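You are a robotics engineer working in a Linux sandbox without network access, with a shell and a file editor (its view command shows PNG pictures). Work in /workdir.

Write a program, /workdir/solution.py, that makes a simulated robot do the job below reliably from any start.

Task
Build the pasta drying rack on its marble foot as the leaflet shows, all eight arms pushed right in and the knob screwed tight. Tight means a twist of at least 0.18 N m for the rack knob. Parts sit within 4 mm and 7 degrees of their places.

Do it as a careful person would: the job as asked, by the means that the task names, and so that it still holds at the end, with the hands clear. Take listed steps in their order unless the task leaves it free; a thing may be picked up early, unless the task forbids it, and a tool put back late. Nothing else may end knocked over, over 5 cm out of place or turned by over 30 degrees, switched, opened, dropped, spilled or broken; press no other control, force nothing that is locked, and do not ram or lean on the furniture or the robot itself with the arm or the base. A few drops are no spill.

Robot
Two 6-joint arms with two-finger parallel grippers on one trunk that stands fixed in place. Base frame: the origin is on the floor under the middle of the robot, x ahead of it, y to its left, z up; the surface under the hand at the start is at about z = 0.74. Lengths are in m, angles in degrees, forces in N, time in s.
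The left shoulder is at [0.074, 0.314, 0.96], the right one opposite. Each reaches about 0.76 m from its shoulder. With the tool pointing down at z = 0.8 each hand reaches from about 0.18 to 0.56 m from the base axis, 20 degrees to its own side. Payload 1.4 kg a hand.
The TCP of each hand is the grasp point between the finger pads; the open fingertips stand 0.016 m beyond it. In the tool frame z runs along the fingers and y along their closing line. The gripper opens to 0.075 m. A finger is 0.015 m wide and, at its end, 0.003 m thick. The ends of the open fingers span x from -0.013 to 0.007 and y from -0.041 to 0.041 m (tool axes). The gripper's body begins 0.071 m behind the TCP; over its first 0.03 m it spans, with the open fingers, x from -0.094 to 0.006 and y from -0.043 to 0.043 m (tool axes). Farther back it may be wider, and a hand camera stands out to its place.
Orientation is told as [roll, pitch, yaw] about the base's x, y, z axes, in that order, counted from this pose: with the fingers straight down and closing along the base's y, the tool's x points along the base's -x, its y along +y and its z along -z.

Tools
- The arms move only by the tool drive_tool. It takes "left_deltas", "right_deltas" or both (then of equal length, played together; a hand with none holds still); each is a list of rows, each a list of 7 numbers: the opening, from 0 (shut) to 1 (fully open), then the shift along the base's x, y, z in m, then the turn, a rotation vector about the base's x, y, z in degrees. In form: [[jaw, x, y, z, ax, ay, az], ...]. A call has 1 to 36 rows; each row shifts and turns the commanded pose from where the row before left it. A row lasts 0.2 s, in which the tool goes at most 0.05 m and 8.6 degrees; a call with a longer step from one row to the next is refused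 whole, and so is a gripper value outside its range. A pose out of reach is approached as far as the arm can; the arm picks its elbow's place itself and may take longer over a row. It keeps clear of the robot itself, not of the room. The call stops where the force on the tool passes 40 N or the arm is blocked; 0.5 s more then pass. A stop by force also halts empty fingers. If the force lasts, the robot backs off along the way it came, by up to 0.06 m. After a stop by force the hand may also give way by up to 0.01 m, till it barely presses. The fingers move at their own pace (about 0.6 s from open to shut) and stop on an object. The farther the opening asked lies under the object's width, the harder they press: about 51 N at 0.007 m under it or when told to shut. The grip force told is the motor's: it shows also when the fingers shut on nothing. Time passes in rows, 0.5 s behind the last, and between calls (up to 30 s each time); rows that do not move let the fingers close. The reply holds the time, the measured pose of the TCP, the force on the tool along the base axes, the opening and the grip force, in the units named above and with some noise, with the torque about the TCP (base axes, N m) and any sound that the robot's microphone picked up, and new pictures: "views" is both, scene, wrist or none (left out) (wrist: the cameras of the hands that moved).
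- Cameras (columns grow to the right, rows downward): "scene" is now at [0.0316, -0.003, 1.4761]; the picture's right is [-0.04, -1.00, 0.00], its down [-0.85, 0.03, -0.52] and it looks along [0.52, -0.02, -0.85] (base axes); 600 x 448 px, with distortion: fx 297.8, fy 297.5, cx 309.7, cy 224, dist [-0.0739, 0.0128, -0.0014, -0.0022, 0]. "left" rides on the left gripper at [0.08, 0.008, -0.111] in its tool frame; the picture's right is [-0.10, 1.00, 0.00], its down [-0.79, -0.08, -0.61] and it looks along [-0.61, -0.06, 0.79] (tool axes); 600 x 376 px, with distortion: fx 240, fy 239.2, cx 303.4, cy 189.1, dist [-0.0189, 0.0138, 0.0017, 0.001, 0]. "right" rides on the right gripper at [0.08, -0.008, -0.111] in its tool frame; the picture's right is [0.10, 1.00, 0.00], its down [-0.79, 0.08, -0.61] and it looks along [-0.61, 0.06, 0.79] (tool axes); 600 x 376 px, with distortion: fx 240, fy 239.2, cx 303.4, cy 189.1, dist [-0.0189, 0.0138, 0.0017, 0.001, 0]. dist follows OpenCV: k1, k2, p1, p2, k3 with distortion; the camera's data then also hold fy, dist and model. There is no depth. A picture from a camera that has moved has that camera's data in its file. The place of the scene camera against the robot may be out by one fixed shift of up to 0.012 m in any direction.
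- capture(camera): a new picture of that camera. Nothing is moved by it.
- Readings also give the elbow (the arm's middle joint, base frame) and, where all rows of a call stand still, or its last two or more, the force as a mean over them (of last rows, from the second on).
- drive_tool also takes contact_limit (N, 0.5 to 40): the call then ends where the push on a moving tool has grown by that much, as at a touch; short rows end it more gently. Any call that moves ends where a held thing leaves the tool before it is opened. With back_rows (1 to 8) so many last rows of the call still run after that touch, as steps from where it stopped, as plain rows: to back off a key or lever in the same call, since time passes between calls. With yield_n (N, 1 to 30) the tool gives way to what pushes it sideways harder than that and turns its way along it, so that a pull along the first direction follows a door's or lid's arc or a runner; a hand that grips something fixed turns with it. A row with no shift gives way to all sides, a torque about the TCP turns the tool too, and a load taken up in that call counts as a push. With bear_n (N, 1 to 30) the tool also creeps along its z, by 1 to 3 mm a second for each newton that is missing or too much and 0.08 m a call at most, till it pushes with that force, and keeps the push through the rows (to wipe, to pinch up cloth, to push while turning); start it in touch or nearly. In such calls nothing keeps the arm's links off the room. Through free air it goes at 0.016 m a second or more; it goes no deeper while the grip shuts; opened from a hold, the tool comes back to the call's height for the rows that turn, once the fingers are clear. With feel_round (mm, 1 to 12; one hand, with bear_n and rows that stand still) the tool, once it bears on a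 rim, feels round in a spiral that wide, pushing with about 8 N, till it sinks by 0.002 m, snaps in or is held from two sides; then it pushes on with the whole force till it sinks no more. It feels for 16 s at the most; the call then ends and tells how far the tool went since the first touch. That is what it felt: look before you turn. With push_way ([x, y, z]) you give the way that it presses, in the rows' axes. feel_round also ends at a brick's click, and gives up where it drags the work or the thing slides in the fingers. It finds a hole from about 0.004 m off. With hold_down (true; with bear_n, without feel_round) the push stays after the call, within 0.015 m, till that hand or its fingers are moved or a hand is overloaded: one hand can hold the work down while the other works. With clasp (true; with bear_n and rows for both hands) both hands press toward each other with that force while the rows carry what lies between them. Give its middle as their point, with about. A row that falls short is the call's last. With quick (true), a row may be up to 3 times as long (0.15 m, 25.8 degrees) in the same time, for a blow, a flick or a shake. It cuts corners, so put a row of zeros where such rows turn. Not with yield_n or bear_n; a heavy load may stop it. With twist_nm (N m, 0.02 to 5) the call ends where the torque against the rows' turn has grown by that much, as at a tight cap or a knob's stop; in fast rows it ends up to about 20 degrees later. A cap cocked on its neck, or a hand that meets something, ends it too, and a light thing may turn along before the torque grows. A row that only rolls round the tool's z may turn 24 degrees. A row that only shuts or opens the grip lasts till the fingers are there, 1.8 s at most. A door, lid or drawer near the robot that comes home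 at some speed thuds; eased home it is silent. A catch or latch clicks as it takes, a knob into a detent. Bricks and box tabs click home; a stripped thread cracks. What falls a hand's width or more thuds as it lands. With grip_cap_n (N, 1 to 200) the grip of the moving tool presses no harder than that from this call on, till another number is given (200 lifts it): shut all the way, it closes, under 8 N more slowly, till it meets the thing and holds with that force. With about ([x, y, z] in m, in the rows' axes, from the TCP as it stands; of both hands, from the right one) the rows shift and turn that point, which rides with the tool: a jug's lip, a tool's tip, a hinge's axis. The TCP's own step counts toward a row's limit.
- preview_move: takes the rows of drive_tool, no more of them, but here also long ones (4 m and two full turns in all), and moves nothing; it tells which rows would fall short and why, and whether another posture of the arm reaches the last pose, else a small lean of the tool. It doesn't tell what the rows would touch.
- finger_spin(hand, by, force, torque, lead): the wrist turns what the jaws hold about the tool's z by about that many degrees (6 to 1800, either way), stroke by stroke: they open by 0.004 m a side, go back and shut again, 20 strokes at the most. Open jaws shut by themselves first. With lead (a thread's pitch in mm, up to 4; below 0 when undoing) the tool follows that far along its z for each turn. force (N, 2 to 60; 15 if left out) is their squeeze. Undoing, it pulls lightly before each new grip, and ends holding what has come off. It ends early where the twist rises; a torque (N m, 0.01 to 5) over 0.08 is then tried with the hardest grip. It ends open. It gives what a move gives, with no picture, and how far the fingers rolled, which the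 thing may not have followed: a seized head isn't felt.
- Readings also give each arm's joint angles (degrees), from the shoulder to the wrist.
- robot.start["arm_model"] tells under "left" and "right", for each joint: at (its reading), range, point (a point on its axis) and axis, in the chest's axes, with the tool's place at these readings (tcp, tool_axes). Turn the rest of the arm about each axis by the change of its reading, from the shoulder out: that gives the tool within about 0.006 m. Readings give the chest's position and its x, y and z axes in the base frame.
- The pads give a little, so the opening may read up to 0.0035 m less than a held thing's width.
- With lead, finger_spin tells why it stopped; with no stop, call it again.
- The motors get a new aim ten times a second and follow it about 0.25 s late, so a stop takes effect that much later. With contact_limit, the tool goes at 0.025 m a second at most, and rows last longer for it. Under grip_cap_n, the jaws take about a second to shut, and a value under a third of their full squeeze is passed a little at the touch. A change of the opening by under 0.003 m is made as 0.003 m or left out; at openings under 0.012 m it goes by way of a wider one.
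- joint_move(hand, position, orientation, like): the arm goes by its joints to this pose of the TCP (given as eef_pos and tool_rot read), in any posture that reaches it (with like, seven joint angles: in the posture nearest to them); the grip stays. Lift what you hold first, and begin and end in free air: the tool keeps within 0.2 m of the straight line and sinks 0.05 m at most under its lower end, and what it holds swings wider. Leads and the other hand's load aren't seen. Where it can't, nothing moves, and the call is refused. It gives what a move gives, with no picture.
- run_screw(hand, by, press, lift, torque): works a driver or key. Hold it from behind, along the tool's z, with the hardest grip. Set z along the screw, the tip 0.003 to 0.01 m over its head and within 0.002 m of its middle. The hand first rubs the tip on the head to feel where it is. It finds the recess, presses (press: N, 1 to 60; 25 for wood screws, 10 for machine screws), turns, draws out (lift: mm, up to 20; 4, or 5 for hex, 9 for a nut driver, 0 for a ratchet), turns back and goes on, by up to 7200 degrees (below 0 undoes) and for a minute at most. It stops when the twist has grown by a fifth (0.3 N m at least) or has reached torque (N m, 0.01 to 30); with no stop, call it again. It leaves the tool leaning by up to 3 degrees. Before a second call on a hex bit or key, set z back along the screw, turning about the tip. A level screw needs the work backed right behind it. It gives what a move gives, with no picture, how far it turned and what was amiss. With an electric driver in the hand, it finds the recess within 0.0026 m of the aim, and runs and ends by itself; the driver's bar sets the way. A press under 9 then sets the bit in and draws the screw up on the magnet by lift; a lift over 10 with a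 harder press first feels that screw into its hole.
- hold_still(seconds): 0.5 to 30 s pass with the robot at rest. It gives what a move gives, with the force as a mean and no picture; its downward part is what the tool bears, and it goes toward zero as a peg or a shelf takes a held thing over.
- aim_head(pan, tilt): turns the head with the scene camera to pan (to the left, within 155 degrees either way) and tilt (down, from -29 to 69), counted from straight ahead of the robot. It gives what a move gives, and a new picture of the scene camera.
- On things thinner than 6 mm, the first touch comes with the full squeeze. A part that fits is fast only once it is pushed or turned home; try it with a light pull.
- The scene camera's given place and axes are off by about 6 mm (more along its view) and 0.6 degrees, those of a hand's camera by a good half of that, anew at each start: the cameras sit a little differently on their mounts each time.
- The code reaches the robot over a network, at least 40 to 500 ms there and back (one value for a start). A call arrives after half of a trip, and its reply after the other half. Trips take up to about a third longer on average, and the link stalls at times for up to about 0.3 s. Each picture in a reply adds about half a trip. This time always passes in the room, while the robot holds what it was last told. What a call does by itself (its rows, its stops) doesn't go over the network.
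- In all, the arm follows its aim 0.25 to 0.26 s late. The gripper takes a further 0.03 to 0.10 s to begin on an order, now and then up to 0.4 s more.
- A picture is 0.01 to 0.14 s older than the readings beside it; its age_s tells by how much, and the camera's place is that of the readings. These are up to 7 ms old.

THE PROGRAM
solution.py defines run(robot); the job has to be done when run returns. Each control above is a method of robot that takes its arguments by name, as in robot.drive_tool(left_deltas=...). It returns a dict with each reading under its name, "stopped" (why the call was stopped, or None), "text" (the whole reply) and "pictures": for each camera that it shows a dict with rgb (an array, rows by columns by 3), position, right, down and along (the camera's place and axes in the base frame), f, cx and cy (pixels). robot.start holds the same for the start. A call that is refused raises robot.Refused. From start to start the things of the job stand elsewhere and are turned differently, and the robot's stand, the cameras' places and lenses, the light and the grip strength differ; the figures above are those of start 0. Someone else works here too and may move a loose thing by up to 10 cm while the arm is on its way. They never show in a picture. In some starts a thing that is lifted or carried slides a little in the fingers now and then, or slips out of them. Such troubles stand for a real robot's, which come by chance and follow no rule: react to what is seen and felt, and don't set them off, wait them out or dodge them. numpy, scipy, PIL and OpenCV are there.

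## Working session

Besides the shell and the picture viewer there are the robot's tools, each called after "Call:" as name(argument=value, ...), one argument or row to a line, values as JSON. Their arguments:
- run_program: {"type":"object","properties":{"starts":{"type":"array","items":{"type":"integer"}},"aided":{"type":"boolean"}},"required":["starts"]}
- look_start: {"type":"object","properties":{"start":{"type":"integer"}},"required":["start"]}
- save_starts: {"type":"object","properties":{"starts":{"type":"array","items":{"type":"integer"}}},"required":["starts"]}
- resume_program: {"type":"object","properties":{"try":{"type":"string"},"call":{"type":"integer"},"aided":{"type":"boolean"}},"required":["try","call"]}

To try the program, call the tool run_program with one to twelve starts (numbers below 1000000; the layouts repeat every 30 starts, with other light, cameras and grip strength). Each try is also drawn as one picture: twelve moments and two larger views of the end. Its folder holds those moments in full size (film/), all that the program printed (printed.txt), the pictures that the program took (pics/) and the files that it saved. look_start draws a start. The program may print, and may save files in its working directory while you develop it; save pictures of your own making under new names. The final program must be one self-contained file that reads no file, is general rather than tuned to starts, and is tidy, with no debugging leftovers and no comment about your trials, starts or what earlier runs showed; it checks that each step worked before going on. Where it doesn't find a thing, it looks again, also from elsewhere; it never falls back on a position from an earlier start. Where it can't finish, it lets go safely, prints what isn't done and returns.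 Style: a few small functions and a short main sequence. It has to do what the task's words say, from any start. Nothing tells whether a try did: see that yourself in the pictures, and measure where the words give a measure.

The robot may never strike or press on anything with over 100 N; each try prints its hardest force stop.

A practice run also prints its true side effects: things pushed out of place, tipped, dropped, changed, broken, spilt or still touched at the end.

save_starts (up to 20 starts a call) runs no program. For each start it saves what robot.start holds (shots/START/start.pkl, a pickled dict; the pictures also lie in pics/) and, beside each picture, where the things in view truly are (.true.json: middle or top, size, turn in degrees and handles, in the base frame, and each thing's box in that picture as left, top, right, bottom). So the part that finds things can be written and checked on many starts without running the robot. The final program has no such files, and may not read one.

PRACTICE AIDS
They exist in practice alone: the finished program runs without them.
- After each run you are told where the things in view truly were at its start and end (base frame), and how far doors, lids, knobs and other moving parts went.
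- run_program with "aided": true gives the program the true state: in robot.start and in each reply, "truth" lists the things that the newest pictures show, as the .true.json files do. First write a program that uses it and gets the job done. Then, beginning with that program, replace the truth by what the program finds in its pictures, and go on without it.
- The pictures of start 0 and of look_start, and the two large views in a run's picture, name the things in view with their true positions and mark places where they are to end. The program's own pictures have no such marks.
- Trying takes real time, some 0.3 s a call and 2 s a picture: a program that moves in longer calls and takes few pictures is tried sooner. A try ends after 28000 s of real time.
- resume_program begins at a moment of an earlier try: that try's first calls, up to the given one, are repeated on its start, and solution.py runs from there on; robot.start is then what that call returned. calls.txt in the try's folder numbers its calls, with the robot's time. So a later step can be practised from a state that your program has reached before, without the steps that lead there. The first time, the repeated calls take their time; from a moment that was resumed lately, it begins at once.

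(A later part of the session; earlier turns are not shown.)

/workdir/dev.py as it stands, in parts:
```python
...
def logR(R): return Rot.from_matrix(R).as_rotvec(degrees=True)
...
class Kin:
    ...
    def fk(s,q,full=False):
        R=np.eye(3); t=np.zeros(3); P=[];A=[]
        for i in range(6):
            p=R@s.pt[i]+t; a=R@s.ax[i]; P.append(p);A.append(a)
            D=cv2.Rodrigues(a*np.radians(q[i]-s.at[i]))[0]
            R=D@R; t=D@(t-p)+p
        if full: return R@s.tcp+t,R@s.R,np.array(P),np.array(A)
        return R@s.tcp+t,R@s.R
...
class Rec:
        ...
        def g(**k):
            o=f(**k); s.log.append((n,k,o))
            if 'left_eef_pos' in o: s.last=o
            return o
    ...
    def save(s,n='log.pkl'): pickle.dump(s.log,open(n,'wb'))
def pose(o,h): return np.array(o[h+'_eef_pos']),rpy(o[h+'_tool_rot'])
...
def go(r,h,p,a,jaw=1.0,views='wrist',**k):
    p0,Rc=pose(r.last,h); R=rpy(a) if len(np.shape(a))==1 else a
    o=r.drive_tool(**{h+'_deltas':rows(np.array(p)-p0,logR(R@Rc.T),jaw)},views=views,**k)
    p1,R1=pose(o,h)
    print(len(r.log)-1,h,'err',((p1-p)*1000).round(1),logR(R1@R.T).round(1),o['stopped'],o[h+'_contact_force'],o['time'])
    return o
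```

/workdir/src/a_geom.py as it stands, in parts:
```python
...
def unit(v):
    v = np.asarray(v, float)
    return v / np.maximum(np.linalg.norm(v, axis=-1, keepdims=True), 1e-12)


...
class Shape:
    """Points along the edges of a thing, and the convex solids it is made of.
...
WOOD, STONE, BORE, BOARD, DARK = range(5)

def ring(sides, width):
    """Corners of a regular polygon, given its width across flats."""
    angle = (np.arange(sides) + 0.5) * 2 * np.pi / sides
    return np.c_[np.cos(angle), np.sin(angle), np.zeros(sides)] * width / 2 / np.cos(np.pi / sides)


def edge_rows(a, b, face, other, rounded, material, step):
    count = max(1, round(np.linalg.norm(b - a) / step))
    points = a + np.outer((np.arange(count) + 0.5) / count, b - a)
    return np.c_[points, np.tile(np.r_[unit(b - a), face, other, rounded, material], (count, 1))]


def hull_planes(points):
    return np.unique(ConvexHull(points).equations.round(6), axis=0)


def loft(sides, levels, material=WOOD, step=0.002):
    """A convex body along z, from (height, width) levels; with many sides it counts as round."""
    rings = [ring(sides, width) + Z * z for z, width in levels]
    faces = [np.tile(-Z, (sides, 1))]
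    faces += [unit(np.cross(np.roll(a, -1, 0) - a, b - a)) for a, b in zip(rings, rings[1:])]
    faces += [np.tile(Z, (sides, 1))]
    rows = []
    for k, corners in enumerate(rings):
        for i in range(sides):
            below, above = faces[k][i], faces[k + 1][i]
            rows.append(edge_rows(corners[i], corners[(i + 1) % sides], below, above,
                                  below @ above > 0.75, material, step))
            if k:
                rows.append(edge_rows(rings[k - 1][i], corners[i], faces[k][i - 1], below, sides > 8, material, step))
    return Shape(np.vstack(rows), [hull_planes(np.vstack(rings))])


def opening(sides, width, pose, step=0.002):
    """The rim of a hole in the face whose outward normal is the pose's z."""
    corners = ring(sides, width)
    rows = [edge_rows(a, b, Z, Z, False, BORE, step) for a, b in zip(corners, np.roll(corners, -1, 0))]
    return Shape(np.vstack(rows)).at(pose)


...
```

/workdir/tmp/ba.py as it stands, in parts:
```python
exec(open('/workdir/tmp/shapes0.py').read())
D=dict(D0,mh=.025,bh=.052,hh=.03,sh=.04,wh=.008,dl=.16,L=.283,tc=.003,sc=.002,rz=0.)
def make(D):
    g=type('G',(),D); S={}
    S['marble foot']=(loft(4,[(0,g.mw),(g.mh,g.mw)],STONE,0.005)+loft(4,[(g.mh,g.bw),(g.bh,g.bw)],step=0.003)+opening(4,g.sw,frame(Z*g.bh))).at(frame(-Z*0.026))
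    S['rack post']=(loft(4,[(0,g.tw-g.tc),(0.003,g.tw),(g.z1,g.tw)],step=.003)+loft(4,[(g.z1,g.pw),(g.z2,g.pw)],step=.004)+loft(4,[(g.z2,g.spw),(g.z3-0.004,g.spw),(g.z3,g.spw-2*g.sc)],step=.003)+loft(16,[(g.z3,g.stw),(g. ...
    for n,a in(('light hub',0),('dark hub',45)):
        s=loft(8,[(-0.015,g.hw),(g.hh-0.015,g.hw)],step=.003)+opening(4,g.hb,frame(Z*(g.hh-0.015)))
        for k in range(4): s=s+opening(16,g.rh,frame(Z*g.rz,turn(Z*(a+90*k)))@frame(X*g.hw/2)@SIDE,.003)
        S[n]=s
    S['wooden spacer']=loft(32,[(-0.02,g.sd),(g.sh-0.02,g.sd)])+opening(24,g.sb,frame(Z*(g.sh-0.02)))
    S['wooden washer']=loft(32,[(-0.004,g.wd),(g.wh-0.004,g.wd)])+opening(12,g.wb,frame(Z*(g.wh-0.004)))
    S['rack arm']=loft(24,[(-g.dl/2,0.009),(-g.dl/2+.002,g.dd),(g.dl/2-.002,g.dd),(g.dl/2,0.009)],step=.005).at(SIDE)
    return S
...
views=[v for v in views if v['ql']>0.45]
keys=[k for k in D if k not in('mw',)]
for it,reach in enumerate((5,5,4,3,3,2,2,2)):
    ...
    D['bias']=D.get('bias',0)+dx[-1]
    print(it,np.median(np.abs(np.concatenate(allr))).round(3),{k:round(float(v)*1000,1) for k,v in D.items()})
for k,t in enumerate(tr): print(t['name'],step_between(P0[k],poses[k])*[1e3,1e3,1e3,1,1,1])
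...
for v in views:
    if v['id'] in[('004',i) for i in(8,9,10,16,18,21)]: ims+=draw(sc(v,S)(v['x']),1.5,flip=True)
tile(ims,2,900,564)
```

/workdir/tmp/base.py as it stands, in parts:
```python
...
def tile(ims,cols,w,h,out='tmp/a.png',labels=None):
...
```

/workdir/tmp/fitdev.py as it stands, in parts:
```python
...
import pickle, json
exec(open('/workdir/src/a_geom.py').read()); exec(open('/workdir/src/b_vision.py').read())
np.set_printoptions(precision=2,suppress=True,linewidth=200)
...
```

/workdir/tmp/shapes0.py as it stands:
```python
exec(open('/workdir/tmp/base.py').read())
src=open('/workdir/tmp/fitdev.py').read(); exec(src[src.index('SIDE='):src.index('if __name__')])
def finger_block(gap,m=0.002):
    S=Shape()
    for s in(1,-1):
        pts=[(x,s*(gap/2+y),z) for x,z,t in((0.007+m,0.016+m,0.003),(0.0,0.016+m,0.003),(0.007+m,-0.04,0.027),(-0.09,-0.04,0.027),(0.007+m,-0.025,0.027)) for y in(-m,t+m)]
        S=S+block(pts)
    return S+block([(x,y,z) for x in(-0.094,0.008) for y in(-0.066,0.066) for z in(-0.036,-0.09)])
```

View /workdir/tmp/a.png

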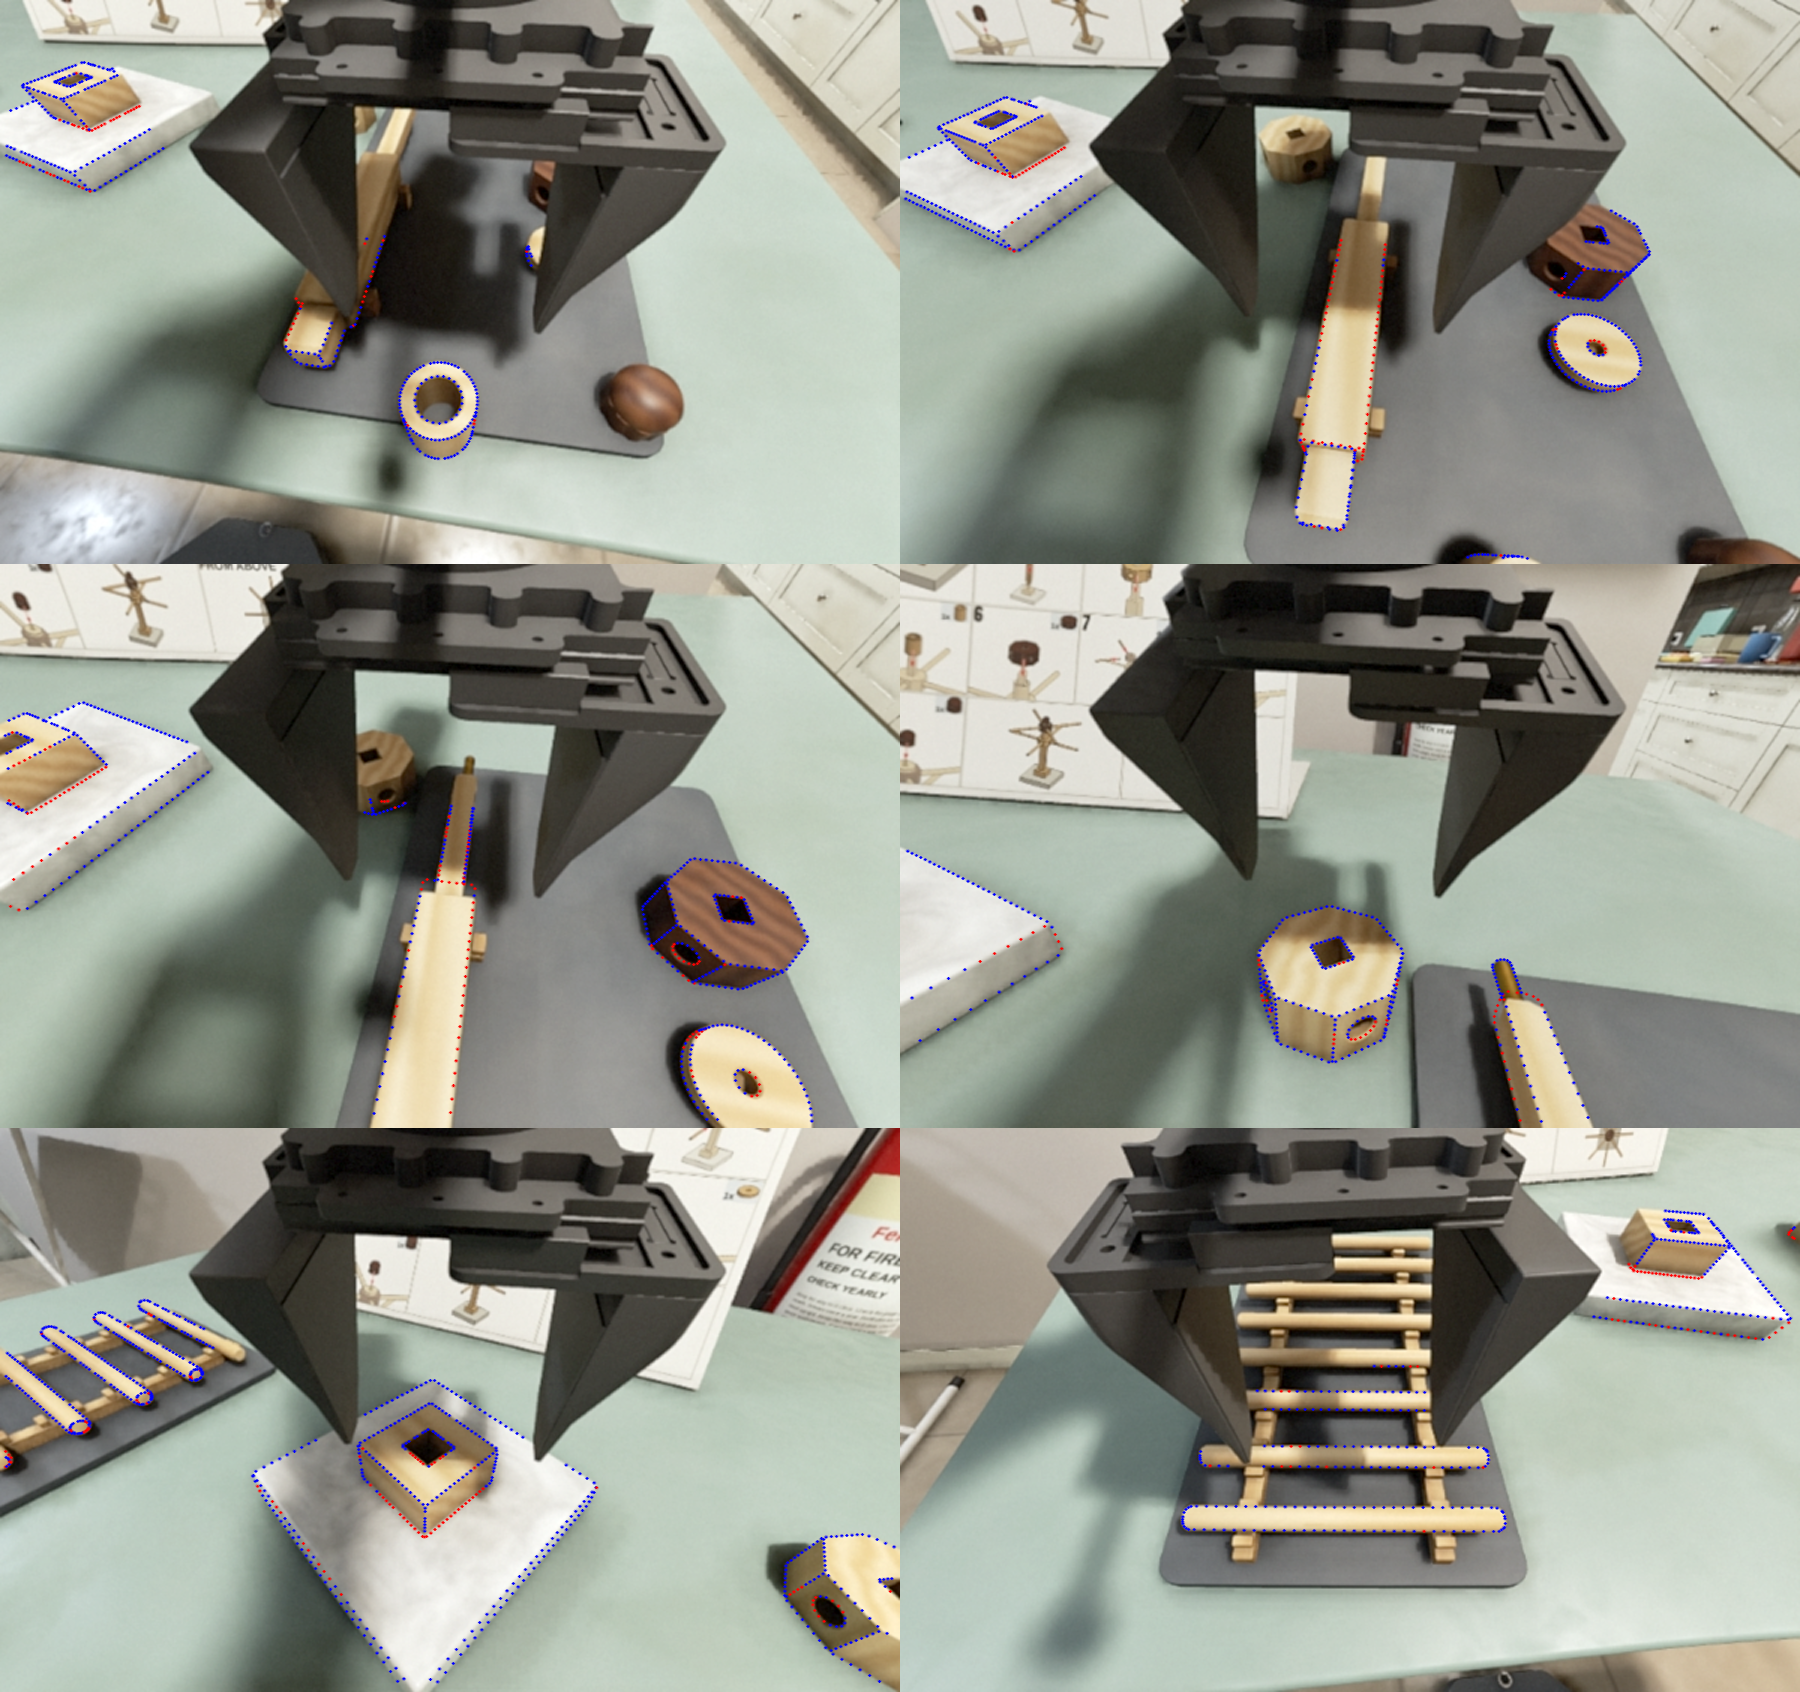

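```bash
cd /workdir; python3 - <<'E'
import re
s=open('src/a_geom.py').read()
a=s.index('def ring('); b=s.index('def edge_rows')
s=s[:a]+'''def ring(sides, width, bevel=0.0):
    """Corners of a regular polygon, given its width across flats; a bevel cuts its corners off."""
    angle = (np.arange(sides) + 0.5) * 2 * np.pi / sides
    corners = np.c_[np.cos(angle), np.sin(angle), np.zeros(sides)] * width / 2 / np.cos(np.pi / sides)
    if not bevel:
        return corners
    cut = [corners + bevel * unit(np.roll(corners, k, 0) - corners) for k in (1, -1)]
    return np.stack(cut, 1).reshape(-1, 3)


'''+s[b:]
a=s.index('def loft('); b=s.index('def opening')
s=s[:a]+'''def loft(sides, levels, material=WOOD, step=0.002, bevel=0.0):
    """A convex body along z, from (height, width) levels. Blunt edges show only in its outline."""
    rings = [ring(sides, width, bevel) + Z * z for z, width in levels]
    count = len(rings[0])
    faces = [np.tile(-Z, (count, 1))]
    faces += [unit(np.cross(np.roll(a, -1, 0) - a, b - a)) for a, b in zip(rings, rings[1:])]
    faces += [np.tile(Z, (count, 1))]
    rows = []
    for k, corners in enumerate(rings):
        for i in range(count):
            below, above = faces[k][i], faces[k + 1][i]
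            rows.append(edge_rows(corners[i], corners[(i + 1) % count], below, above,
                                  below @ above > 0.6, material, step))
            if k:
                rows.append(edge_rows(rings[k - 1][i], corners[i], faces[k][i - 1], below,
                                      sides > 8 or bevel > 0, material, step))
    return Shape(np.vstack(rows), [hull_planes(np.vstack(rings))])


'''+s[b:]
open('src/a_geom.py','w').write(s)
s=open('tmp/ba.py').read()
s=s.replace("D=dict(D0,mh=.025,","D=dict(D0,z1=.028,z2=.163,z3=.261,stw=.008,wb=.009,mb=.002,pb=.0012,bias=0.8,mh=.024,")
s=s.replace("loft(4,[(0,g.mw),(g.mh,g.mw)],STONE,0.005)","loft(4,[(0,g.mw-2*g.mb),(g.mb,g.mw),(g.mh-g.mb,g.mw),(g.mh,g.mw-2*g.mb)],STONE,0.005,g.mb)")
s=s.replace("loft(4,[(g.z1,g.pw),(g.z2,g.pw)],step=.004)","loft(4,[(g.z1,g.pw),(g.z2,g.pw)],step=.004,bevel=g.pb)")
s=s.replace("if k not in('mw',)","if k not in('mw','bias')").replace("(8,9,10,16,18,21)]","(10,16,18,9)]").replace("tile(ims,2,900,564)","tile(ims,2,800,500)").replace("    print(it,","    if it>5: print(it,")
open('tmp/ba.py','w').write(s)
E
python3 tmp/ba.py | grep -v "rack arm"
cat > tmp/am.py <<'E'
exec(open('/workdir/tmp/base.py').read())
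V=pickle.load(open('tmp/views0.pkl','rb')); st=pickle.load(open('shots/0/start.pkl','rb'))
for h in('right','left'):
    K=Kin(st,h); vs=[v for v in V if v['h']==h]
    def cols(v):
        p,R,P,A=K.fk(v['q'],True)
        J=np.vstack([np.cross(A,p-P).T*1000*np.pi/180,A.T])   # mm/deg, deg/deg
        # gravity torque with rough masses
        ms=[(1.2,(P[1]+P[2])/2,1),(1.0,(P[2]+P[3])/2,2),(0.4,P[3],2),(0.4,P[4],3),(0.4,P[5],4),(0.6,p+R@[-0.044,0,-0.08],5)]
        tau=np.array([sum(A[j]@np.cross(c-P[j],[0,0,-9.8*m]) for m,c,k in ms if k>=j) for j in range(6)])
        M=np.zeros((6,6)); M[:3,:3]=R; M[3:,3:]=R
        return {'off':J,'mount':M,'grav':(J*tau)[:,1:5],'base':np.vstack([np.c_[np.eye(3),np.cross(np.eye(3),p-P[0]).T*17.45],np.c_[np.zeros((3,3)),np.eye(3)]]),'gain':J*((v['q']-[0,30,100,0,90,0])/57.3),'world':np.eye(6)}
    C=[cols(v) for v in vs]; y=np.concatenate([v['x']*[1e3,1e3,1e3,1,1,1] for v in vs]); W=np.tile([1,1,1,4,4,4],len(vs))
    print(h,len(vs),'raw std',y.reshape(-1,6).std(0),'mean',y.reshape(-1,6).mean(0))
    for use in(['mount'],['world'],['mount','world'],['off'],['off','mount'],['off','mount','grav'],['off','mount','grav','base'],['off','mount','grav','base','gain']):
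        A=np.vstack([np.hstack([c[u] for u in use]) for c in C])
        x=np.linalg.solve((A.T*W**2)@A+0.1*np.eye(A.shape[1]),(A.T*W**2)@y); r=(y-A@x).reshape(-1,6)
        print(use,'res',r.std(0)); 
        if len(use)<=3: print('     ',x)
E
python3 tmp/am.py
```

```text
6 0.152 {'mw': 150.0, 'mh': 23.2, 'bw': 55.5, 'sw': 21.3, 'tw': 19.6, 'z1': 27.8, 'z2': 161.4, 'z3': 260.6, 'pw': 27.3, 'spw': 13.6, 'stw': 7.7, 'hw': 60.1, 'hb': 14.9, 'rh': 12.8, 'sd': 33.8, 'sb': 20.5, 'wd': 43.6, 'wb': 9.2, 'dd': 11.4, 'mb': 2.2, 'pb': 0.9, 'bias': 847.1, 'bh': 50.6, 'hh': 30.1, 'sh': 39.3, 'wh': 7.2, 'dl': 159.7, 'L': 282.0, 'tc': 3.7, 'sc': 2.2, 'rz': 1.0}
7 0.151 {'mw': 150.0, 'mh': 23.3, 'bw': 55.5, 'sw': 21.3, 'tw': 19.6, 'z1': 27.8, 'z2': 161.4, 'z3': 260.7, 'pw': 27.3, 'spw': 13.6, 'stw': 7.7, 'hw': 60.1, 'hb': 14.9, 'rh': 12.7, 'sd': 33.8, 'sb': 20.5, 'wd': 43.6, 'wb': 9.2, 'dd': 11.4, 'mb': 2.2, 'pb': 0.9, 'bias': 843.0, 'bh': 50.6, 'hh': 30.1, 'sh': 39.3, 'wh': 7.2, 'dl': 159.7, 'L': 282.0, 'tc': 3.6, 'sc': 2.3, 'rz': 1.0}
marble foot [-0.22 -0.12  0.67 -0.01  0.01  0.38]
rack post [-0.39 -0.16 -0.08  0.02  0.05  0.04]
light hub [ 0.13  0.46 -0.46 -0.05 -0.   -0.17]
dark hub [ 0.19 -0.05 -0.24  0.03  0.    0.09]
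wooden spacer [ 0.08 -0.12  0.16  0.02 -0.    0.01]
wooden washer [ 0.08  0.02  0.31 -0.04 -0.01 -0.01]
marble foot [-0.16 -0.16  0.52  0.04 -0.01  0.18]
right 34 raw std [1.53 2.4  2.25 1.1  0.64 0.23] mean [-0.33 -1.94 -1.79 -1.4   0.75  2.14]
['mount'] res [1.32 2.38 2.16 0.67 0.51 0.28]
      [ 1.87 -1.81  1.05  0.24  1.28 -2.5 ]
['world'] res [1.53 2.4  2.25 1.1  0.64 0.23]
      [-0.32 -1.93 -1.78 -1.4   0.75  2.14]
['mount', 'world'] res [1.2  2.29 2.11 0.62 0.43 0.18]
      [ 2.28 -1.4  -1.58 -0.58  0.67 -3.11  1.52  0.01 -2.46 -0.83  0.46 -0.87]
['off'] res [1.41 2.06 2.1  0.43 0.42 0.19]
      [ 0.04  0.89 -1.22  1.64  0.17 -2.44]
['off', 'mount'] res [1.42 1.79 2.08 0.42 0.4  0.18]
      [-0.07  0.67 -0.4   0.89 -0.04 -1.42 -1.7  -0.36 -1.55  0.23  0.29 -1.14]
['off', 'mount', 'grav'] res [1.4  1.81 2.06 0.41 0.37 0.18]
      [-0.09  0.81 -0.89  0.98 -0.01 -1.34 -1.69 -0.15 -0.5   0.19  0.18 -1.22 -0.02  0.05  0.37  0.62]
['off', 'mount', 'grav', 'base'] res [1.14 1.   1.83 0.22 0.36 0.15]
['off', 'mount', 'grav', 'base', 'gain'] res [1.12 1.   1.83 0.22 0.36 0.15]
left 27 raw std [1.18 2.1  1.46 0.45 0.27 0.2 ] mean [ 0.97  1.52 -2.84  0.49  1.27  0.55]
['mount'] res [1.66 2.08 1.57 0.67 0.47 0.35]
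      [ 0.85  1.38  2.55  0.02  1.11 -0.53]
['world'] res [1.18 2.1  1.46 0.45 0.27 0.2 ]
      [ 0.96  1.51 -2.83  0.49  1.27  0.55]
['mount', 'world'] res [0.93 2.15 1.51 0.41 0.29 0.17]
      [-0.41 -0.61  0.39  0.28 -0.21  0.29  0.83  2.19 -2.64  0.68  1.36  0.91]
['off'] res [1.25 2.03 0.93 0.17 0.23 0.17]
      [-0.35  1.19 -1.43  1.6  -0.21  0.25]
['off', 'mount'] res [0.83 1.5  1.03 0.15 0.23 0.17]
      [-0.4   0.92 -0.76  1.39 -0.36  0.12 -3.14 -0.04 -0.12 -0.2  -0.17 -0.09]
['off', 'mount', 'grav'] res [0.74 1.43 0.78 0.14 0.15 0.15]
      [-0.41  1.04 -1.76  1.31 -0.23  0.28 -3.35 -0.44  0.92 -0.05 -0.29  0.06 -0.02  0.15  0.54  0.37]
['off', 'mount', 'grav', 'base'] res [0.55 0.83 0.41 0.07 0.1  0.13]
['off', 'mount', 'grav', 'base', 'gain'] res [0.53 0.82 0.42 0.07 0.09 0.13]
```

```bash
cd /workdir; cat > solution.py <<'E'
import sys; sys.path.insert(0,'/workdir')
from dev import *
def run(robot):
    r=Rec(robot); h='right'
    def step(d,n=1,jaw=0,hold=0,**k):
        p0,R0_=pose(r.last,h); t0=r.last['time']
        o=r.drive_tool(right_deltas=[[jaw,*[x/1000/n for x in d[:3]],*[x/n for x in d[3:]]]]*n+[[jaw,0,0,0,0,0,0]]*hold,**k)
        p1,R1=pose(o,h); print(d,'->',((p1-p0)*1000).round(1),logR(R1@R0_.T).round(1),'z',p1[2],'F',o[h+'_contact_force'],o['stopped'],round(o['time']-t0,1),k)
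        return o
    try:
        go(r,h,[0.5,-0.1,1.0],[0,-50,25],jaw=0,views='none')
        for ax in range(3):
            for s in(.5,.5,.5,.5,-.5,-.5,-.5,-.5,-.5,-.5,2,-2,5,-5):
                d=[0]*6; d[ax]=s; step(d)
        go(r,h,[0.38,-0.12,0.78],[0,-15,25],jaw=0,views='none')
        o=step([0,0,-40,0,0,0],n=20,contact_limit=6); print(o['text'].split('\n')[-4:])
        for i in range(7): step([0,0,-2,0,0,0],hold=3)
        for i in range(3): step([0,0,0,0,0,0],hold=3)
        for i in range(6): step([0,0,2,0,0,0],hold=3)
        o=step([0,0,0,0,0,0],n=10,bear_n=10); print(o['text'])
        step([0,0,0,0,0,0],hold=3)
        step([0,0,5,0,0,0],hold=3)
        step([0,0,50,0,0,0],n=3)
    finally:
        r.save()
E
```

```text
(no output)
```

Call:
run_program(
  starts=[0],
  aided=true,
)

```text
start 0: the program ran to its end; ended at 70 s after 65 calls; force stops 0; side effects: none; picture: runs/007_start0/film.png
truly, at the start (base frame, m): marble foot middle [0.539, 0.004, 0.766], turned -108.0 degrees; rack post middle [0.45, -0.305, 0.772], turned -90.0 degrees; light hub middle [0.587, -0.231, 0.755], turned 34.0 degrees; rack arm middle [0.317, 0.315, 0.764], turned -95.0 degrees; rack arm middle [0.353, 0.312, 0.764], turned -95.0 degrees; rack arm middle [0.393, 0.308, 0.764], turned -95.0 degrees; rack arm middle [0.431, 0.304, 0.764], turned -95.0 degrees; dark hub middle [0.485, -0.45, 0.763], turned -90.0 degrees; rack arm middle [0.469, 0.301, 0.764], turned -95.0 degrees; rack arm middle [0.506, 0.298, 0.764], turned -95.0 degrees; rack arm middle [0.544, 0.294, 0.764], turned -95.0 degrees; rack arm middle [0.582, 0.291, 0.764], turned -95.0 degrees; wooden spacer middle [0.292, -0.376, 0.768], turned -49.0 degrees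; wooden washer middle [0.41, -0.44, 0.76], turned 90.0 degrees; rack knob middle [0.313, -0.475, 0.763], turned -90.0 degrees; hub board middle [0.45, -0.38, 0.753], turned -90.0 degrees
truly, at the end (base frame, m): marble foot middle [0.494, 0.066, 0.766], turned -107.0 degrees; rack post middle [0.45, -0.305, 0.772], turned -90.0 degrees; light hub middle [0.587, -0.231, 0.755], turned 34.0 degrees; rack arm middle [0.317, 0.315, 0.764], turned -95.0 degrees; rack arm middle [0.353, 0.312, 0.764], turned -95.0 degrees; rack arm middle [0.393, 0.308, 0.764], turned -95.0 degrees; rack arm middle [0.431, 0.304, 0.764], turned -95.0 degrees; dark hub middle [0.485, -0.45, 0.763], turned -90.0 degrees; rack arm middle [0.469, 0.301, 0.764], turned -95.0 degrees; rack arm middle [0.506, 0.298, 0.764], turned -95.0 degrees; rack arm middle [0.544, 0.294, 0.764], turned -95.0 degrees; rack arm middle [0.582, 0.291, 0.764], turned -95.0 degrees; wooden spacer middle [0.292, -0.376, 0.768], turned -49.0 degrees; wooden washer middle [0.41, -0.44, 0.76], turned 90.0 degrees; hub board middle [0.45, -0.38, 0.753], turned -90.0 degrees; arm board middle [0.449, 0.303, 0.751], turned -95.0 degrees
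3.4, -2.4, 13.8] None 1.4 {}
[0, 0, -2, 0, 0, 0] -> [ 0.2 -0.2 -0.4] [0. 0. 0.] z 0.7567 F [-3.6, -2.3, 19.9] None 1.4 {}
[0, 0, -2, 0, 0, 0] -> [-0.2  0.1 -0.5] [-0.1  0.   0.1] z 0.7562 F [-4.2, -2.9, 24.1] None 1.4 {}
[0, 0, -2, 0, 0, 0] -> [-0.3 -0.3 -0.7] [-0.1  0.2 -0.1] z 0.7555 F [-3.0, -1.9, 29.3] None 1.4 {}
[0, 0, -2, 0, 0, 0] -> [-0.6 -0.7 -1.8] [-0.2  0.2 -0. ] z 0.7537 F [-4.8, -3.0, 29.9] None 1.4 {}
[0, 0, 0, 0, 0, 0] -> [0. 0. 0.] [0. 0. 0.] z 0.7537 F [-5.3, -3.9, 28.9] None 1.3 {}
[0, 0, 0, 0, 0, 0] -> [0.  0.  0.1] [0. 0. 0.] z 0.7538 F [-4.8, -1.8, 29.9] None 1.4 {}
[0, 0, 0, 0, 0, 0] -> [0. 0. 0.] [0. 0. 0.] z 0.7538 F [-4.6, -3.1, 30.1] None 1.4 {}
[0, 0, 2, 0, 0, 0] -> [0.7 0.8 1.9] [ 0.1 -0.2 -0. ] z 0.7557 F [-2.0, -1.7, 29.2] None 1.4 {}
[0, 0, 2, 0, 0, 0] -> [0.2 0.  0.4] [ 0.  -0.1  0. ] z 0.7561 F [-1.8, -1.7, 25.7] None 1.4 {}
[0, 0, 2, 0, 0, 0] -> [ 0.3 -0.1  0.1] [ 0.1 -0.   0. ] z 0.7562 F [0.0, -0.3, 20.9] None 1.4 {}
[0, 0, 2, 0, 0, 0] -> [0.1 0.2 0.5] [ 0.1 -0.2 -0. ] z 0.7567 F [-1.3, -1.1, 16.4] None 1.4 {}
[0, 0, 2, 0, 0, 0] -> [0.3 0.1 0.9] [0. 0. 0.] z 0.7576 F [0.7, 0.7, 10.2] None 1.4 {}
[0, 0, 2, 0, 0, 0] -> [ 0.3 -0.1  0.4] [ 0.  -0.1  0. ] z 0.758 F [1.4, 1.1, 6.3] None 1.4 {}
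[0, 0, 0, 0, 0, 0] -> [-0.5  0.4 -0.6] [-0.   0.1  0.1] z 0.7574 F [-2.5, -1.6, 13.5] None 2.5 {'bear_n': 10}
time: 66.0
left_eef_pos: [0.2246, 0.5035, 1.0094]
left_tool_rot: [0.6, 0.0, 0.2]
left_contact_force: [0.1, 0.4, -0.4]
left_mean force: [0.0, 0.0, -0.22]
left_torque: [0.02, 0.0, -0.01]
left_finger_gap: 0.075
left_finger_force: 0.0
left_joint angles: [-44.1, 4.1, 0.0, 93.6, 81.9, 90.4, -43.9]
left_elbow: [0.088, 0.3271, 1.223]
right_eef_pos: [0.3807, -0.1192, 0.7574]
right_tool_rot: [-0.1, -15.1, 25.3]
right_contact_force: [-2.5, -1.6, 13.5]
right_mean force: [-1.9, -1.42, 12.47]
right_torque: [0.0, 0.06, 0.0]
right_finger_gap: 0.0
right_finger_force: 36.1
right_joint angles: [29.5, 34.3, 0.0, 114.1, 16.5, 91.2, 4.1]
right_elbow: [0.207, -0.217, 1.1781]
right joints allow a turn about the tool's z of: [120.0, -120.0]
chest position: [-0.0003, -0.0, 0.9598]
chest axes: [[1.0, 0.0, 0.0002], [0.0, 1.0, 0.0], [-0.0002, 0.0, 1.0]]
head pan, tilt: [-2.3, 58.5]
[0, 0, 0, 0, 0, 0] -> [0. 0. 0.] [0. 0. 0.] z 0.7574 F [-1.2, -1.3, 13.3] None 1.4 {}
[0, 0, 5, 0, 0, 0] -> [ 0.8 -0.6  1.1] [ 0.  -0.1 -0.1] z 0.7585 F [3.5, 1.7, -0.5] None 1.4 {}
[0, 0, 50, 0, 0, 0] -> [-0.7 -0.1 48.3] [ 0.  -0.   0.1] z 0.8068 F [-0.1, -0.3, -2.0] None 1.2 {}
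```

```bash
cd /workdir; head -62 runs/007_start0/printed.txt | cut -c1-130
```

```text
1 right err [-2.1  0.1 -0.4] [0.3 0.  0.1] None [-5.1, -2.1, -1.4] 2.6
[0.5, 0, 0, 0, 0, 0] -> [ 1.1  0.2 -0.5] [-0.   0.1  0. ] z 0.9991 F [-2.5, -1.8, -0.6] None 0.8 {}
[0.5, 0, 0, 0, 0, 0] -> [ 1.5 -0.2  1.1] [ 0.1 -0.2 -0. ] z 1.0002 F [-3.5, -1.1, -1.5] None 0.8 {}
[0.5, 0, 0, 0, 0, 0] -> [ 0.1 -0.1  0. ] [-0.   0.  -0.1] z 1.0002 F [-3.8, -2.1, -1.5] None 0.7 {}
[0.5, 0, 0, 0, 0, 0] -> [ 1.1  0.5 -0.3] [0. 0. 0.] z 0.9999 F [-5.3, -2.5, -1.8] None 0.8 {}
[-0.5, 0, 0, 0, 0, 0] -> [-0.3  0.3  0.3] [ 0.  -0.   0.1] z 1.0002 F [0.3, 0.2, 0.4] None 0.8 {}
[-0.5, 0, 0, 0, 0, 0] -> [ 0.  -0.4 -0.1] [-0.   0.  -0.1] z 1.0001 F [2.6, 1.7, 0.8] None 0.8 {}
[-0.5, 0, 0, 0, 0, 0] -> [-1.3  0.6 -0.4] [-0.   0.1  0.1] z 0.9997 F [3.3, 1.2, 0.6] None 0.8 {}
[-0.5, 0, 0, 0, 0, 0] -> [0. 0. 0.] [0. 0. 0.] z 0.9997 F [2.7, 1.1, 0.4] None 0.8 {}
[-0.5, 0, 0, 0, 0, 0] -> [-1.  -0.1  0.2] [-0.1 -0.  -0.1] z 0.9999 F [0.2, -0.2, 0.7] None 0.7 {}
[-0.5, 0, 0, 0, 0, 0] -> [ 0.  -0.1  0.1] [0.1 0.  0.2] z 1.0 F [2.5, 0.7, 1.6] None 0.8 {}
[2, 0, 0, 0, 0, 0] -> [ 0.6 -0.8 -0.4] [-0.  -0.  -0.1] z 0.9996 F [-5.6, -1.9, -2.5] None 0.8 {}
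[-2, 0, 0, 0, 0, 0] -> [-1.2  0.3 -0.7] [-0.1  0.1 -0.1] z 0.9989 F [2.9, 1.6, 0.0] None 0.8 {}
[5, 0, 0, 0, 0, 0] -> [ 5.4 -0.5  1.7] [ 0.2 -0.4 -0.1] z 1.0006 F [-5.0, -2.0, -0.9] None 0.8 {}
[-5, 0, 0, 0, 0, 0] -> [-4.4  0.6 -0.1] [-0.1  0.1  0.1] z 1.0005 F [3.6, 2.0, 1.6] None 0.8 {}
[0, 0.5, 0, 0, 0, 0] -> [-0.1  0.  -0.1] [-0.   0.1  0. ] z 1.0004 F [4.5, 0.2, 0.5] None 0.8 {}
[0, 0.5, 0, 0, 0, 0] -> [0. 0. 0.] [0. 0. 0.] z 1.0004 F [2.9, 0.5, 0.9] None 0.8 {}
[0, 0.5, 0, 0, 0, 0] -> [-0.6  1.  -0.3] [ 0.  -0.   0.1] z 1.0001 F [-1.0, -1.1, -1.1] None 0.7 {}
[0, 0.5, 0, 0, 0, 0] -> [ 0.   0.  -0.1] [-0.   0.   0.1] z 1.0 F [0.2, -0.2, 0.2] None 0.8 {}
[0, -0.5, 0, 0, 0, 0] -> [0. 0. 0.] [0. 0. 0.] z 1.0 F [-0.3, -0.5, 0.6] None 0.8 {}
[0, -0.5, 0, 0, 0, 0] -> [0. 0. 0.] [0. 0. 0.] z 1.0 F [-0.2, -0.8, 0.4] None 0.8 {}
[0, -0.5, 0, 0, 0, 0] -> [ 0.1 -0.7  0. ] [ 0.  -0.  -0.1] z 1.0 F [2.1, -0.1, 0.3] None 0.8 {}
[0, -0.5, 0, 0, 0, 0] -> [ 0.   0.  -0.1] [0. 0. 0.] z 0.9999 F [1.3, 1.0, 1.0] None 0.8 {}
[0, -0.5, 0, 0, 0, 0] -> [-0.1 -1.2 -1.2] [-0.   0.1 -0.1] z 0.9987 F [2.4, 1.6, 0.9] None 0.8 {}
[0, -0.5, 0, 0, 0, 0] -> [-0.1  0.   0. ] [-0.   0.1  0. ] z 0.9987 F [2.1, 1.6, 1.2] None 0.8 {}
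[0, 2, 0, 0, 0, 0] -> [0.2 1.5 1. ] [ 0.  -0.1  0.1] z 0.9997 F [-4.3, -1.9, -1.4] None 0.8 {}
[0, -2, 0, 0, 0, 0] -> [-0.2 -1.6 -0.8] [-0.   0.1 -0.1] z 0.9989 F [2.0, 2.2, 0.6] None 0.7 {}
[0, 5, 0, 0, 0, 0] -> [0.2 4.4 1. ] [ 0.  -0.2  0.1] z 0.9999 F [-2.1, -2.5, -2.0] None 0.8 {}
[0, -5, 0, 0, 0, 0] -> [ 0.  -4.5 -0.6] [ 0.   0.1 -0.2] z 0.9993 F [2.7, 2.1, 0.2] None 0.8 {}
[0, 0, 0.5, 0, 0, 0] -> [ 0.1 -0.1  0. ] [ 0.  -0.  -0.1] z 0.9993 F [1.5, 1.1, 0.1] None 0.8 {}
[0, 0, 0.5, 0, 0, 0] -> [0.3 0.3 0.9] [0. 0. 0.] z 1.0002 F [-1.4, -0.3, -1.4] None 0.8 {}
[0, 0, 0.5, 0, 0, 0] -> [0.  0.  0.1] [ 0.  -0.1 -0. ] z 1.0003 F [-0.6, 0.6, -1.6] None 0.8 {}
[0, 0, 0.5, 0, 0, 0] -> [-0.5 -0.2  1. ] [ 0.  -0.   0.1] z 1.0013 F [0.5, 1.0, -1.4] None 0.7 {}
[0, 0, -0.5, 0, 0, 0] -> [ 0.   0.  -0.3] [-0.   0.  -0.1] z 1.001 F [1.0, 0.2, 0.2] None 0.8 {}
[0, 0, -0.5, 0, 0, 0] -> [0. 0. 0.] [0. 0. 0.] z 1.001 F [-0.5, 0.7, -0.2] None 0.8 {}
[0, 0, -0.5, 0, 0, 0] -> [ 0.  -0.2 -0.1] [0. 0. 0.] z 1.0009 F [0.6, 1.4, -0.4] None 0.8 {}
[0, 0, -0.5, 0, 0, 0] -> [-0.3 -0.3 -1.2] [-0.   0.1  0. ] z 0.9997 F [2.4, 1.4, 0.3] None 0.8 {}
[0, 0, -0.5, 0, 0, 0] -> [ 0.   0.  -0.1] [0. 0. 0.] z 0.9996 F [2.8, 1.4, 0.7] None 0.8 {}
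[0, 0, -0.5, 0, 0, 0] -> [-0.3 -0.2 -1. ] [-0.   0.1 -0. ] z 0.9986 F [2.8, 1.3, 0.2] None 0.8 {}
[0, 0, 2, 0, 0, 0] -> [ 0.1 -0.1  0.9] [ 0.  -0.1  0. ] z 0.9995 F [1.4, 0.6, -1.9] None 0.7 {}
[0, 0, -2, 0, 0, 0] -> [ 0.1  0.  -0.3] [0. 0. 0.] z 0.9992 F [1.8, 1.3, 0.5] None 1.0 {}
[0, 0, 5, 0, 0, 0] -> [0.4 0.8 4.9] [ 0.  -0.1 -0. ] z 1.0041 F [-0.7, 0.3, -3.9] None 0.7 {}
[0, 0, -5, 0, 0, 0] -> [-0.7 -0.9 -5. ] [-0.1  0.2  0. ] z 0.9991 F [2.2, 1.4, 1.3] None 0.8 {}
44 right err [1.2 0.8 0.3] [ 0.3 -0.3  0.1] None [1.0, -1.0, 1.9] 37.7
[0, 0, -40, 0, 0, 0] -> [ -0.1   0.1 -21.7] [-0.   0.   0.1] z 0.7586 F [-0.8, -0.7, 0.8] stopped in row 14 (right hand): the forc
['chest position: [-0.0001, -0.0, 0.9598]', 'chest axes: [[1.0, 0.0, 0.0], [0.0, 1.0, 0.0], [0.0, 0.0, 1.0]]', 'head pan, tilt: [-
[0, 0, -2, 0, 0, 0] -> [-0.1 -0.1 -0.5] [0. 0. 0.] z 0.7581 F [-1.9, -1.9, 5.6] None 1.4 {}
[0, 0, -2, 0, 0, 0] -> [-0.5 -0.5 -0.7] [-0.1  0.  -0.1] z 0.7574 F [-2.2, -2.0, 11.1] None 1.5 {}
[0, 0, -2, 0, 0, 0] -> [-0.3  0.3 -0.3] [-0.1  0.2  0.1] z 0.7571 F [-3.4, -2.4, 13.8] None 1.4 {}
[0, 0, -2, 0, 0, 0] -> [ 0.2 -0.2 -0.4] [0. 0. 0.] z 0.7567 F [-3.6, -2.3, 19.9] None 1.4 {}
[0, 0, -2, 0, 0, 0] -> [-0.2  0.1 -0.5] [-0.1  0.   0.1] z 0.7562 F [-4.2, -2.9, 24.1] None 1.4 {}
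[0, 0, -2, 0, 0, 0] -> [-0.3 -0.3 -0.7] [-0.1  0.2 -0.1] z 0.7555 F [-3.0, -1.9, 29.3] None 1.4 {}
[0, 0, -2, 0, 0, 0] -> [-0.6 -0.7 -1.8] [-0.2  0.2 -0. ] z 0.7537 F [-4.8, -3.0, 29.9] None 1.4 {}
[0, 0, 0, 0, 0, 0] -> [0. 0. 0.] [0. 0. 0.] z 0.7537 F [-5.3, -3.9, 28.9] None 1.3 {}
[0, 0, 0, 0, 0, 0] -> [0.  0.  0.1] [0. 0. 0.] z 0.7538 F [-4.8, -1.8, 29.9] None 1.4 {}
[0, 0, 0, 0, 0, 0] -> [0. 0. 0.] [0. 0. 0.] z 0.7538 F [-4.6, -3.1, 30.1] None 1.4 {}
[0, 0, 2, 0, 0, 0] -> [0.7 0.8 1.9] [ 0.1 -0.2 -0. ] z 0.7557 F [-2.0, -1.7, 29.2] None 1.4 {}
[0, 0, 2, 0, 0, 0] -> [0.2 0.  0.4] [ 0.  -0.1  0. ] z 0.7561 F [-1.8, -1.7, 25.7] None 1.4 {}
[0, 0, 2, 0, 0, 0] -> [ 0.3 -0.1  0.1] [ 0.1 -0.   0. ] z 0.7562 F [0.0, -0.3, 20.9] None 1.4 {}
[0, 0, 2, 0, 0, 0] -> [0.1 0.2 0.5] [ 0.1 -0.2 -0. ] z 0.7567 F [-1.3, -1.1, 16.4] None 1.4 {}
[0, 0, 2, 0, 0, 0] -> [0.3 0.1 0.9] [0. 0. 0.] z 0.7576 F [0.7, 0.7, 10.2] None 1.4 {}
[0, 0, 2, 0, 0, 0] -> [ 0.3 -0.1  0.4] [ 0.  -0.1  0. ] z 0.758 F [1.4, 1.1, 6.3] None 1.4 {}
```

```bash
cd /workdir; cat > solution.py <<'E'
import sys; sys.path.insert(0,'/workdir')
from dev import *
def run(robot):
    r=Rec(robot); h='right'
    def foot():
        o=r.capture(camera='scene'); return [t for t in o['truth'] if 'foot' in t['name']][0]
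    try:
        f=foot(); c=np.array(f['centre'])
        go(r,h,c+[-0.05,-0.05,0.15],[0,-30,20],views='none'); r.hold_still(seconds=3)
        f=foot(); c=np.array(f['centre']); y=(f['yaw']+20)%90-20; print(f,y)
        go(r,h,c+[0,0,0.08],[0,-35,y]); r.hold_still(seconds=3)
        f=foot(); c=np.array(f['centre']); y=(f['yaw']+20)%90-20; print(f,y)
        go(r,h,c+[0,0,0.06],[0,-35,y])
        go(r,h,c+[0,0,0.02],[0,-35,y])
        o=r.drive_tool(right_deltas=[[0,0,0,0,0,0,0]],views='wrist'); print(o['right_finger_gap'],o['right_finger_force'])
        for k in range(3):
            o=r.drive_tool(right_deltas=[[0,0,0,0,0,0,3]]*5,views='wrist'); print(o['right_contact_force'],o['right_torque'],o['right_tool_rot'],o['right_eef_pos'],foot())
        d=(np.array([0.40,-0.03,0.786])-o['right_eef_pos'])/30; d[2]=0
        for k in range(3):
            o=r.drive_tool(right_deltas=[[0,*d,0,0,0]]*10,views='wrist'); print(o['right_contact_force'],o['right_torque'],o['right_tool_rot'],o['right_eef_pos'],foot())
        o=r.drive_tool(right_deltas=[[1,0,0,0,0,0,0]])
        o=r.drive_tool(right_deltas=[[1,0,0,0.03,0,0,0]]*4)
        o=r.drive_tool(right_deltas=[[1,0,-0.04,0.0,0,0,0]]*6); print(foot())
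    finally:
        r.save()
E
```

```text
(no output)
```

Call:
run_program(
  starts=[3],
  aided=true,
)

```text
start 3: the program ran to its end; ended at 33 s after 26 calls; force stops 0; side effects: none; picture: runs/008_start3/film.png
truly, at the start (base frame, m): marble foot middle [0.55, -0.052, 0.766], turned -100.0 degrees; rack post middle [0.444, -0.3, 0.772], turned -91.0 degrees; light hub middle [0.749, -0.363, 0.755], turned 39.0 degrees; rack arm middle [0.327, 0.287, 0.764], turned -109.0 degrees; rack arm middle [0.361, 0.276, 0.764], turned -109.0 degrees; rack arm middle [0.399, 0.263, 0.764], turned -109.0 degrees; rack arm middle [0.435, 0.251, 0.764], turned -109.0 degrees; dark hub middle [0.477, -0.446, 0.763], turned -91.0 degrees; rack arm middle [0.471, 0.239, 0.764], turned -109.0 degrees; rack arm middle [0.507, 0.227, 0.764], turned -109.0 degrees; rack arm middle [0.543, 0.214, 0.764], turned -109.0 degrees; rack arm middle [0.579, 0.202, 0.764], turned -109.0 degrees; wooden spacer middle [0.451, -0.367, 0.768], turned -177.0 degrees; wooden washer middle [0.403, -0.434, 0.76], turned 89.0 degrees; rack knob middle [0.334, -0.432, 0.763], turned -16.0 degrees; hub board middle [0.444, -0.375, 0.753], turned -91.0 degrees
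truly, at the end (base frame, m): marble foot middle [0.408, -0.023, 0.766], turned -57.0 degrees; rack post middle [0.444, -0.3, 0.772], turned -91.0 degrees; light hub middle [0.749, -0.363, 0.755], turned 39.0 degrees; rack arm middle [0.327, 0.287, 0.764], turned -109.0 degrees; rack arm middle [0.361, 0.276, 0.764], turned -109.0 degrees; rack arm middle [0.399, 0.263, 0.764], turned -109.0 degrees; rack arm middle [0.435, 0.251, 0.764], turned -109.0 degrees; dark hub middle [0.477, -0.446, 0.763], turned -91.0 degrees; rack arm middle [0.471, 0.239, 0.764], turned -109.0 degrees; rack arm middle [0.507, 0.227, 0.764], turned -109.0 degrees; rack arm middle [0.543, 0.214, 0.764], turned -109.0 degrees; rack arm middle [0.579, 0.202, 0.764], turned -109.0 degrees; wooden spacer middle [0.451, -0.367, 0.768], turned -177.0 degrees; wooden washer middle [0.403, -0.434, 0.76], turned 89.0 degrees; rack knob middle [0.334, -0.432, 0.763], turned -16.0 degrees; hub board middle [0.444, -0.375, 0.753], turned -91.0 degrees
2 right err [-2.3  0.3 -1. ] [0.1 0.2 0.1] None [-6.9, -4.6, -1.5] 2.9
{'name': 'marble foot', 'centre': [0.55, -0.052, 0.766], 'size': [0.15, 0.15, 0.052], 'yaw': -100.0, 'tilt': 0, 'foot_top_z': [0.74, 0.792]} -10.0
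5 right err [ 2.5 -0.8 -0.4] [-0.  -0.2 -0. ] None [-8.7, -6.3, 0.0] 8.1
{'name': 'marble foot', 'centre': [0.55, -0.052, 0.766], 'size': [0.15, 0.15, 0.052], 'yaw': -100.0, 'tilt': 0, 'foot_top_z': [0.74, 0.792]} -10.0
8 right err [-1.6 -0.5  1. ] [-0.  -0.1  0.1] None [1.4, -0.2, 1.1] 12.6
9 right err [-0.6 -0.2  0.6] [-0.   0.2 -0.2] None [-7.0, -4.0, 0.8] 13.7
0.0564 57.7
[7.5, 5.8, -0.7] [-0.5, 0.38, -0.73] [-1.2, -34.7, 2.5] [0.549, -0.0567, 0.7849] {'name': 'marble foot', 'centre': [0.55, -0.051, 0.766], 'size': [0.15, 0.15, 0.052], 'yaw': -89.0, 'tilt': 0, 'foot_top_z': [0.74, 0.792]}
[2.2, 3.0, -0.1] [-0.28, -0.14, -0.65] [-0.4, -34.0, 16.7] [0.5492, -0.0559, 0.7836] {'name': 'marble foot', 'centre': [0.55, -0.049, 0.766], 'size': [0.15, 0.15, 0.052], 'yaw': -75.0, 'tilt': 0, 'foot_top_z': [0.74, 0.792]}
[-3.5, -0.5, 0.1] [-0.03, -0.09, -0.58] [0.3, -33.8, 31.4] [0.5484, -0.0548, 0.783] {'name': 'marble foot', 'centre': [0.549, -0.048, 0.766], 'size': [0.15, 0.15, 0.052], 'yaw': -59.0, 'tilt': 0, 'foot_top_z': [0.74, 0.792]}
[9.7, 2.4, 0.2] [0.12, 0.39, -0.12] [-0.4, -35.0, 33.4] [0.5041, -0.0464, 0.7833] {'name': 'marble foot', 'centre': [0.505, -0.04, 0.766], 'size': [0.15, 0.15, 0.052], 'yaw': -58.0, 'tilt': 0, 'foot_top_z': [0.74, 0.792]}
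[8.2, 0.4, 0.2] [0.11, 0.2, -0.07] [-1.0, -34.9, 34.0] [0.4557, -0.0393, 0.7831] {'name': 'marble foot', 'centre': [0.457, -0.031, 0.766], 'size': [0.15, 0.15, 0.052], 'yaw': -58.0, 'tilt': 0, 'foot_top_z': [0.74, 0.792]}
[7.2, -0.8, 0.1] [0.2, 0.16, -0.06] [-1.6, -34.8, 34.4] [0.4087, -0.0325, 0.7834] {'name': 'marble foot', 'centre': [0.409, -0.023, 0.766], 'size': [0.15, 0.15, 0.052], 'yaw': -57.0, 'tilt': 0, 'foot_top_z': [0.74, 0.792]}
{'name': 'marble foot', 'centre': [0.408, -0.023, 0.766], 'size': [0.15, 0.15, 0.052], 'yaw': -57.0, 'tilt': 0, 'foot_top_z': [0.74, 0.792]}
```

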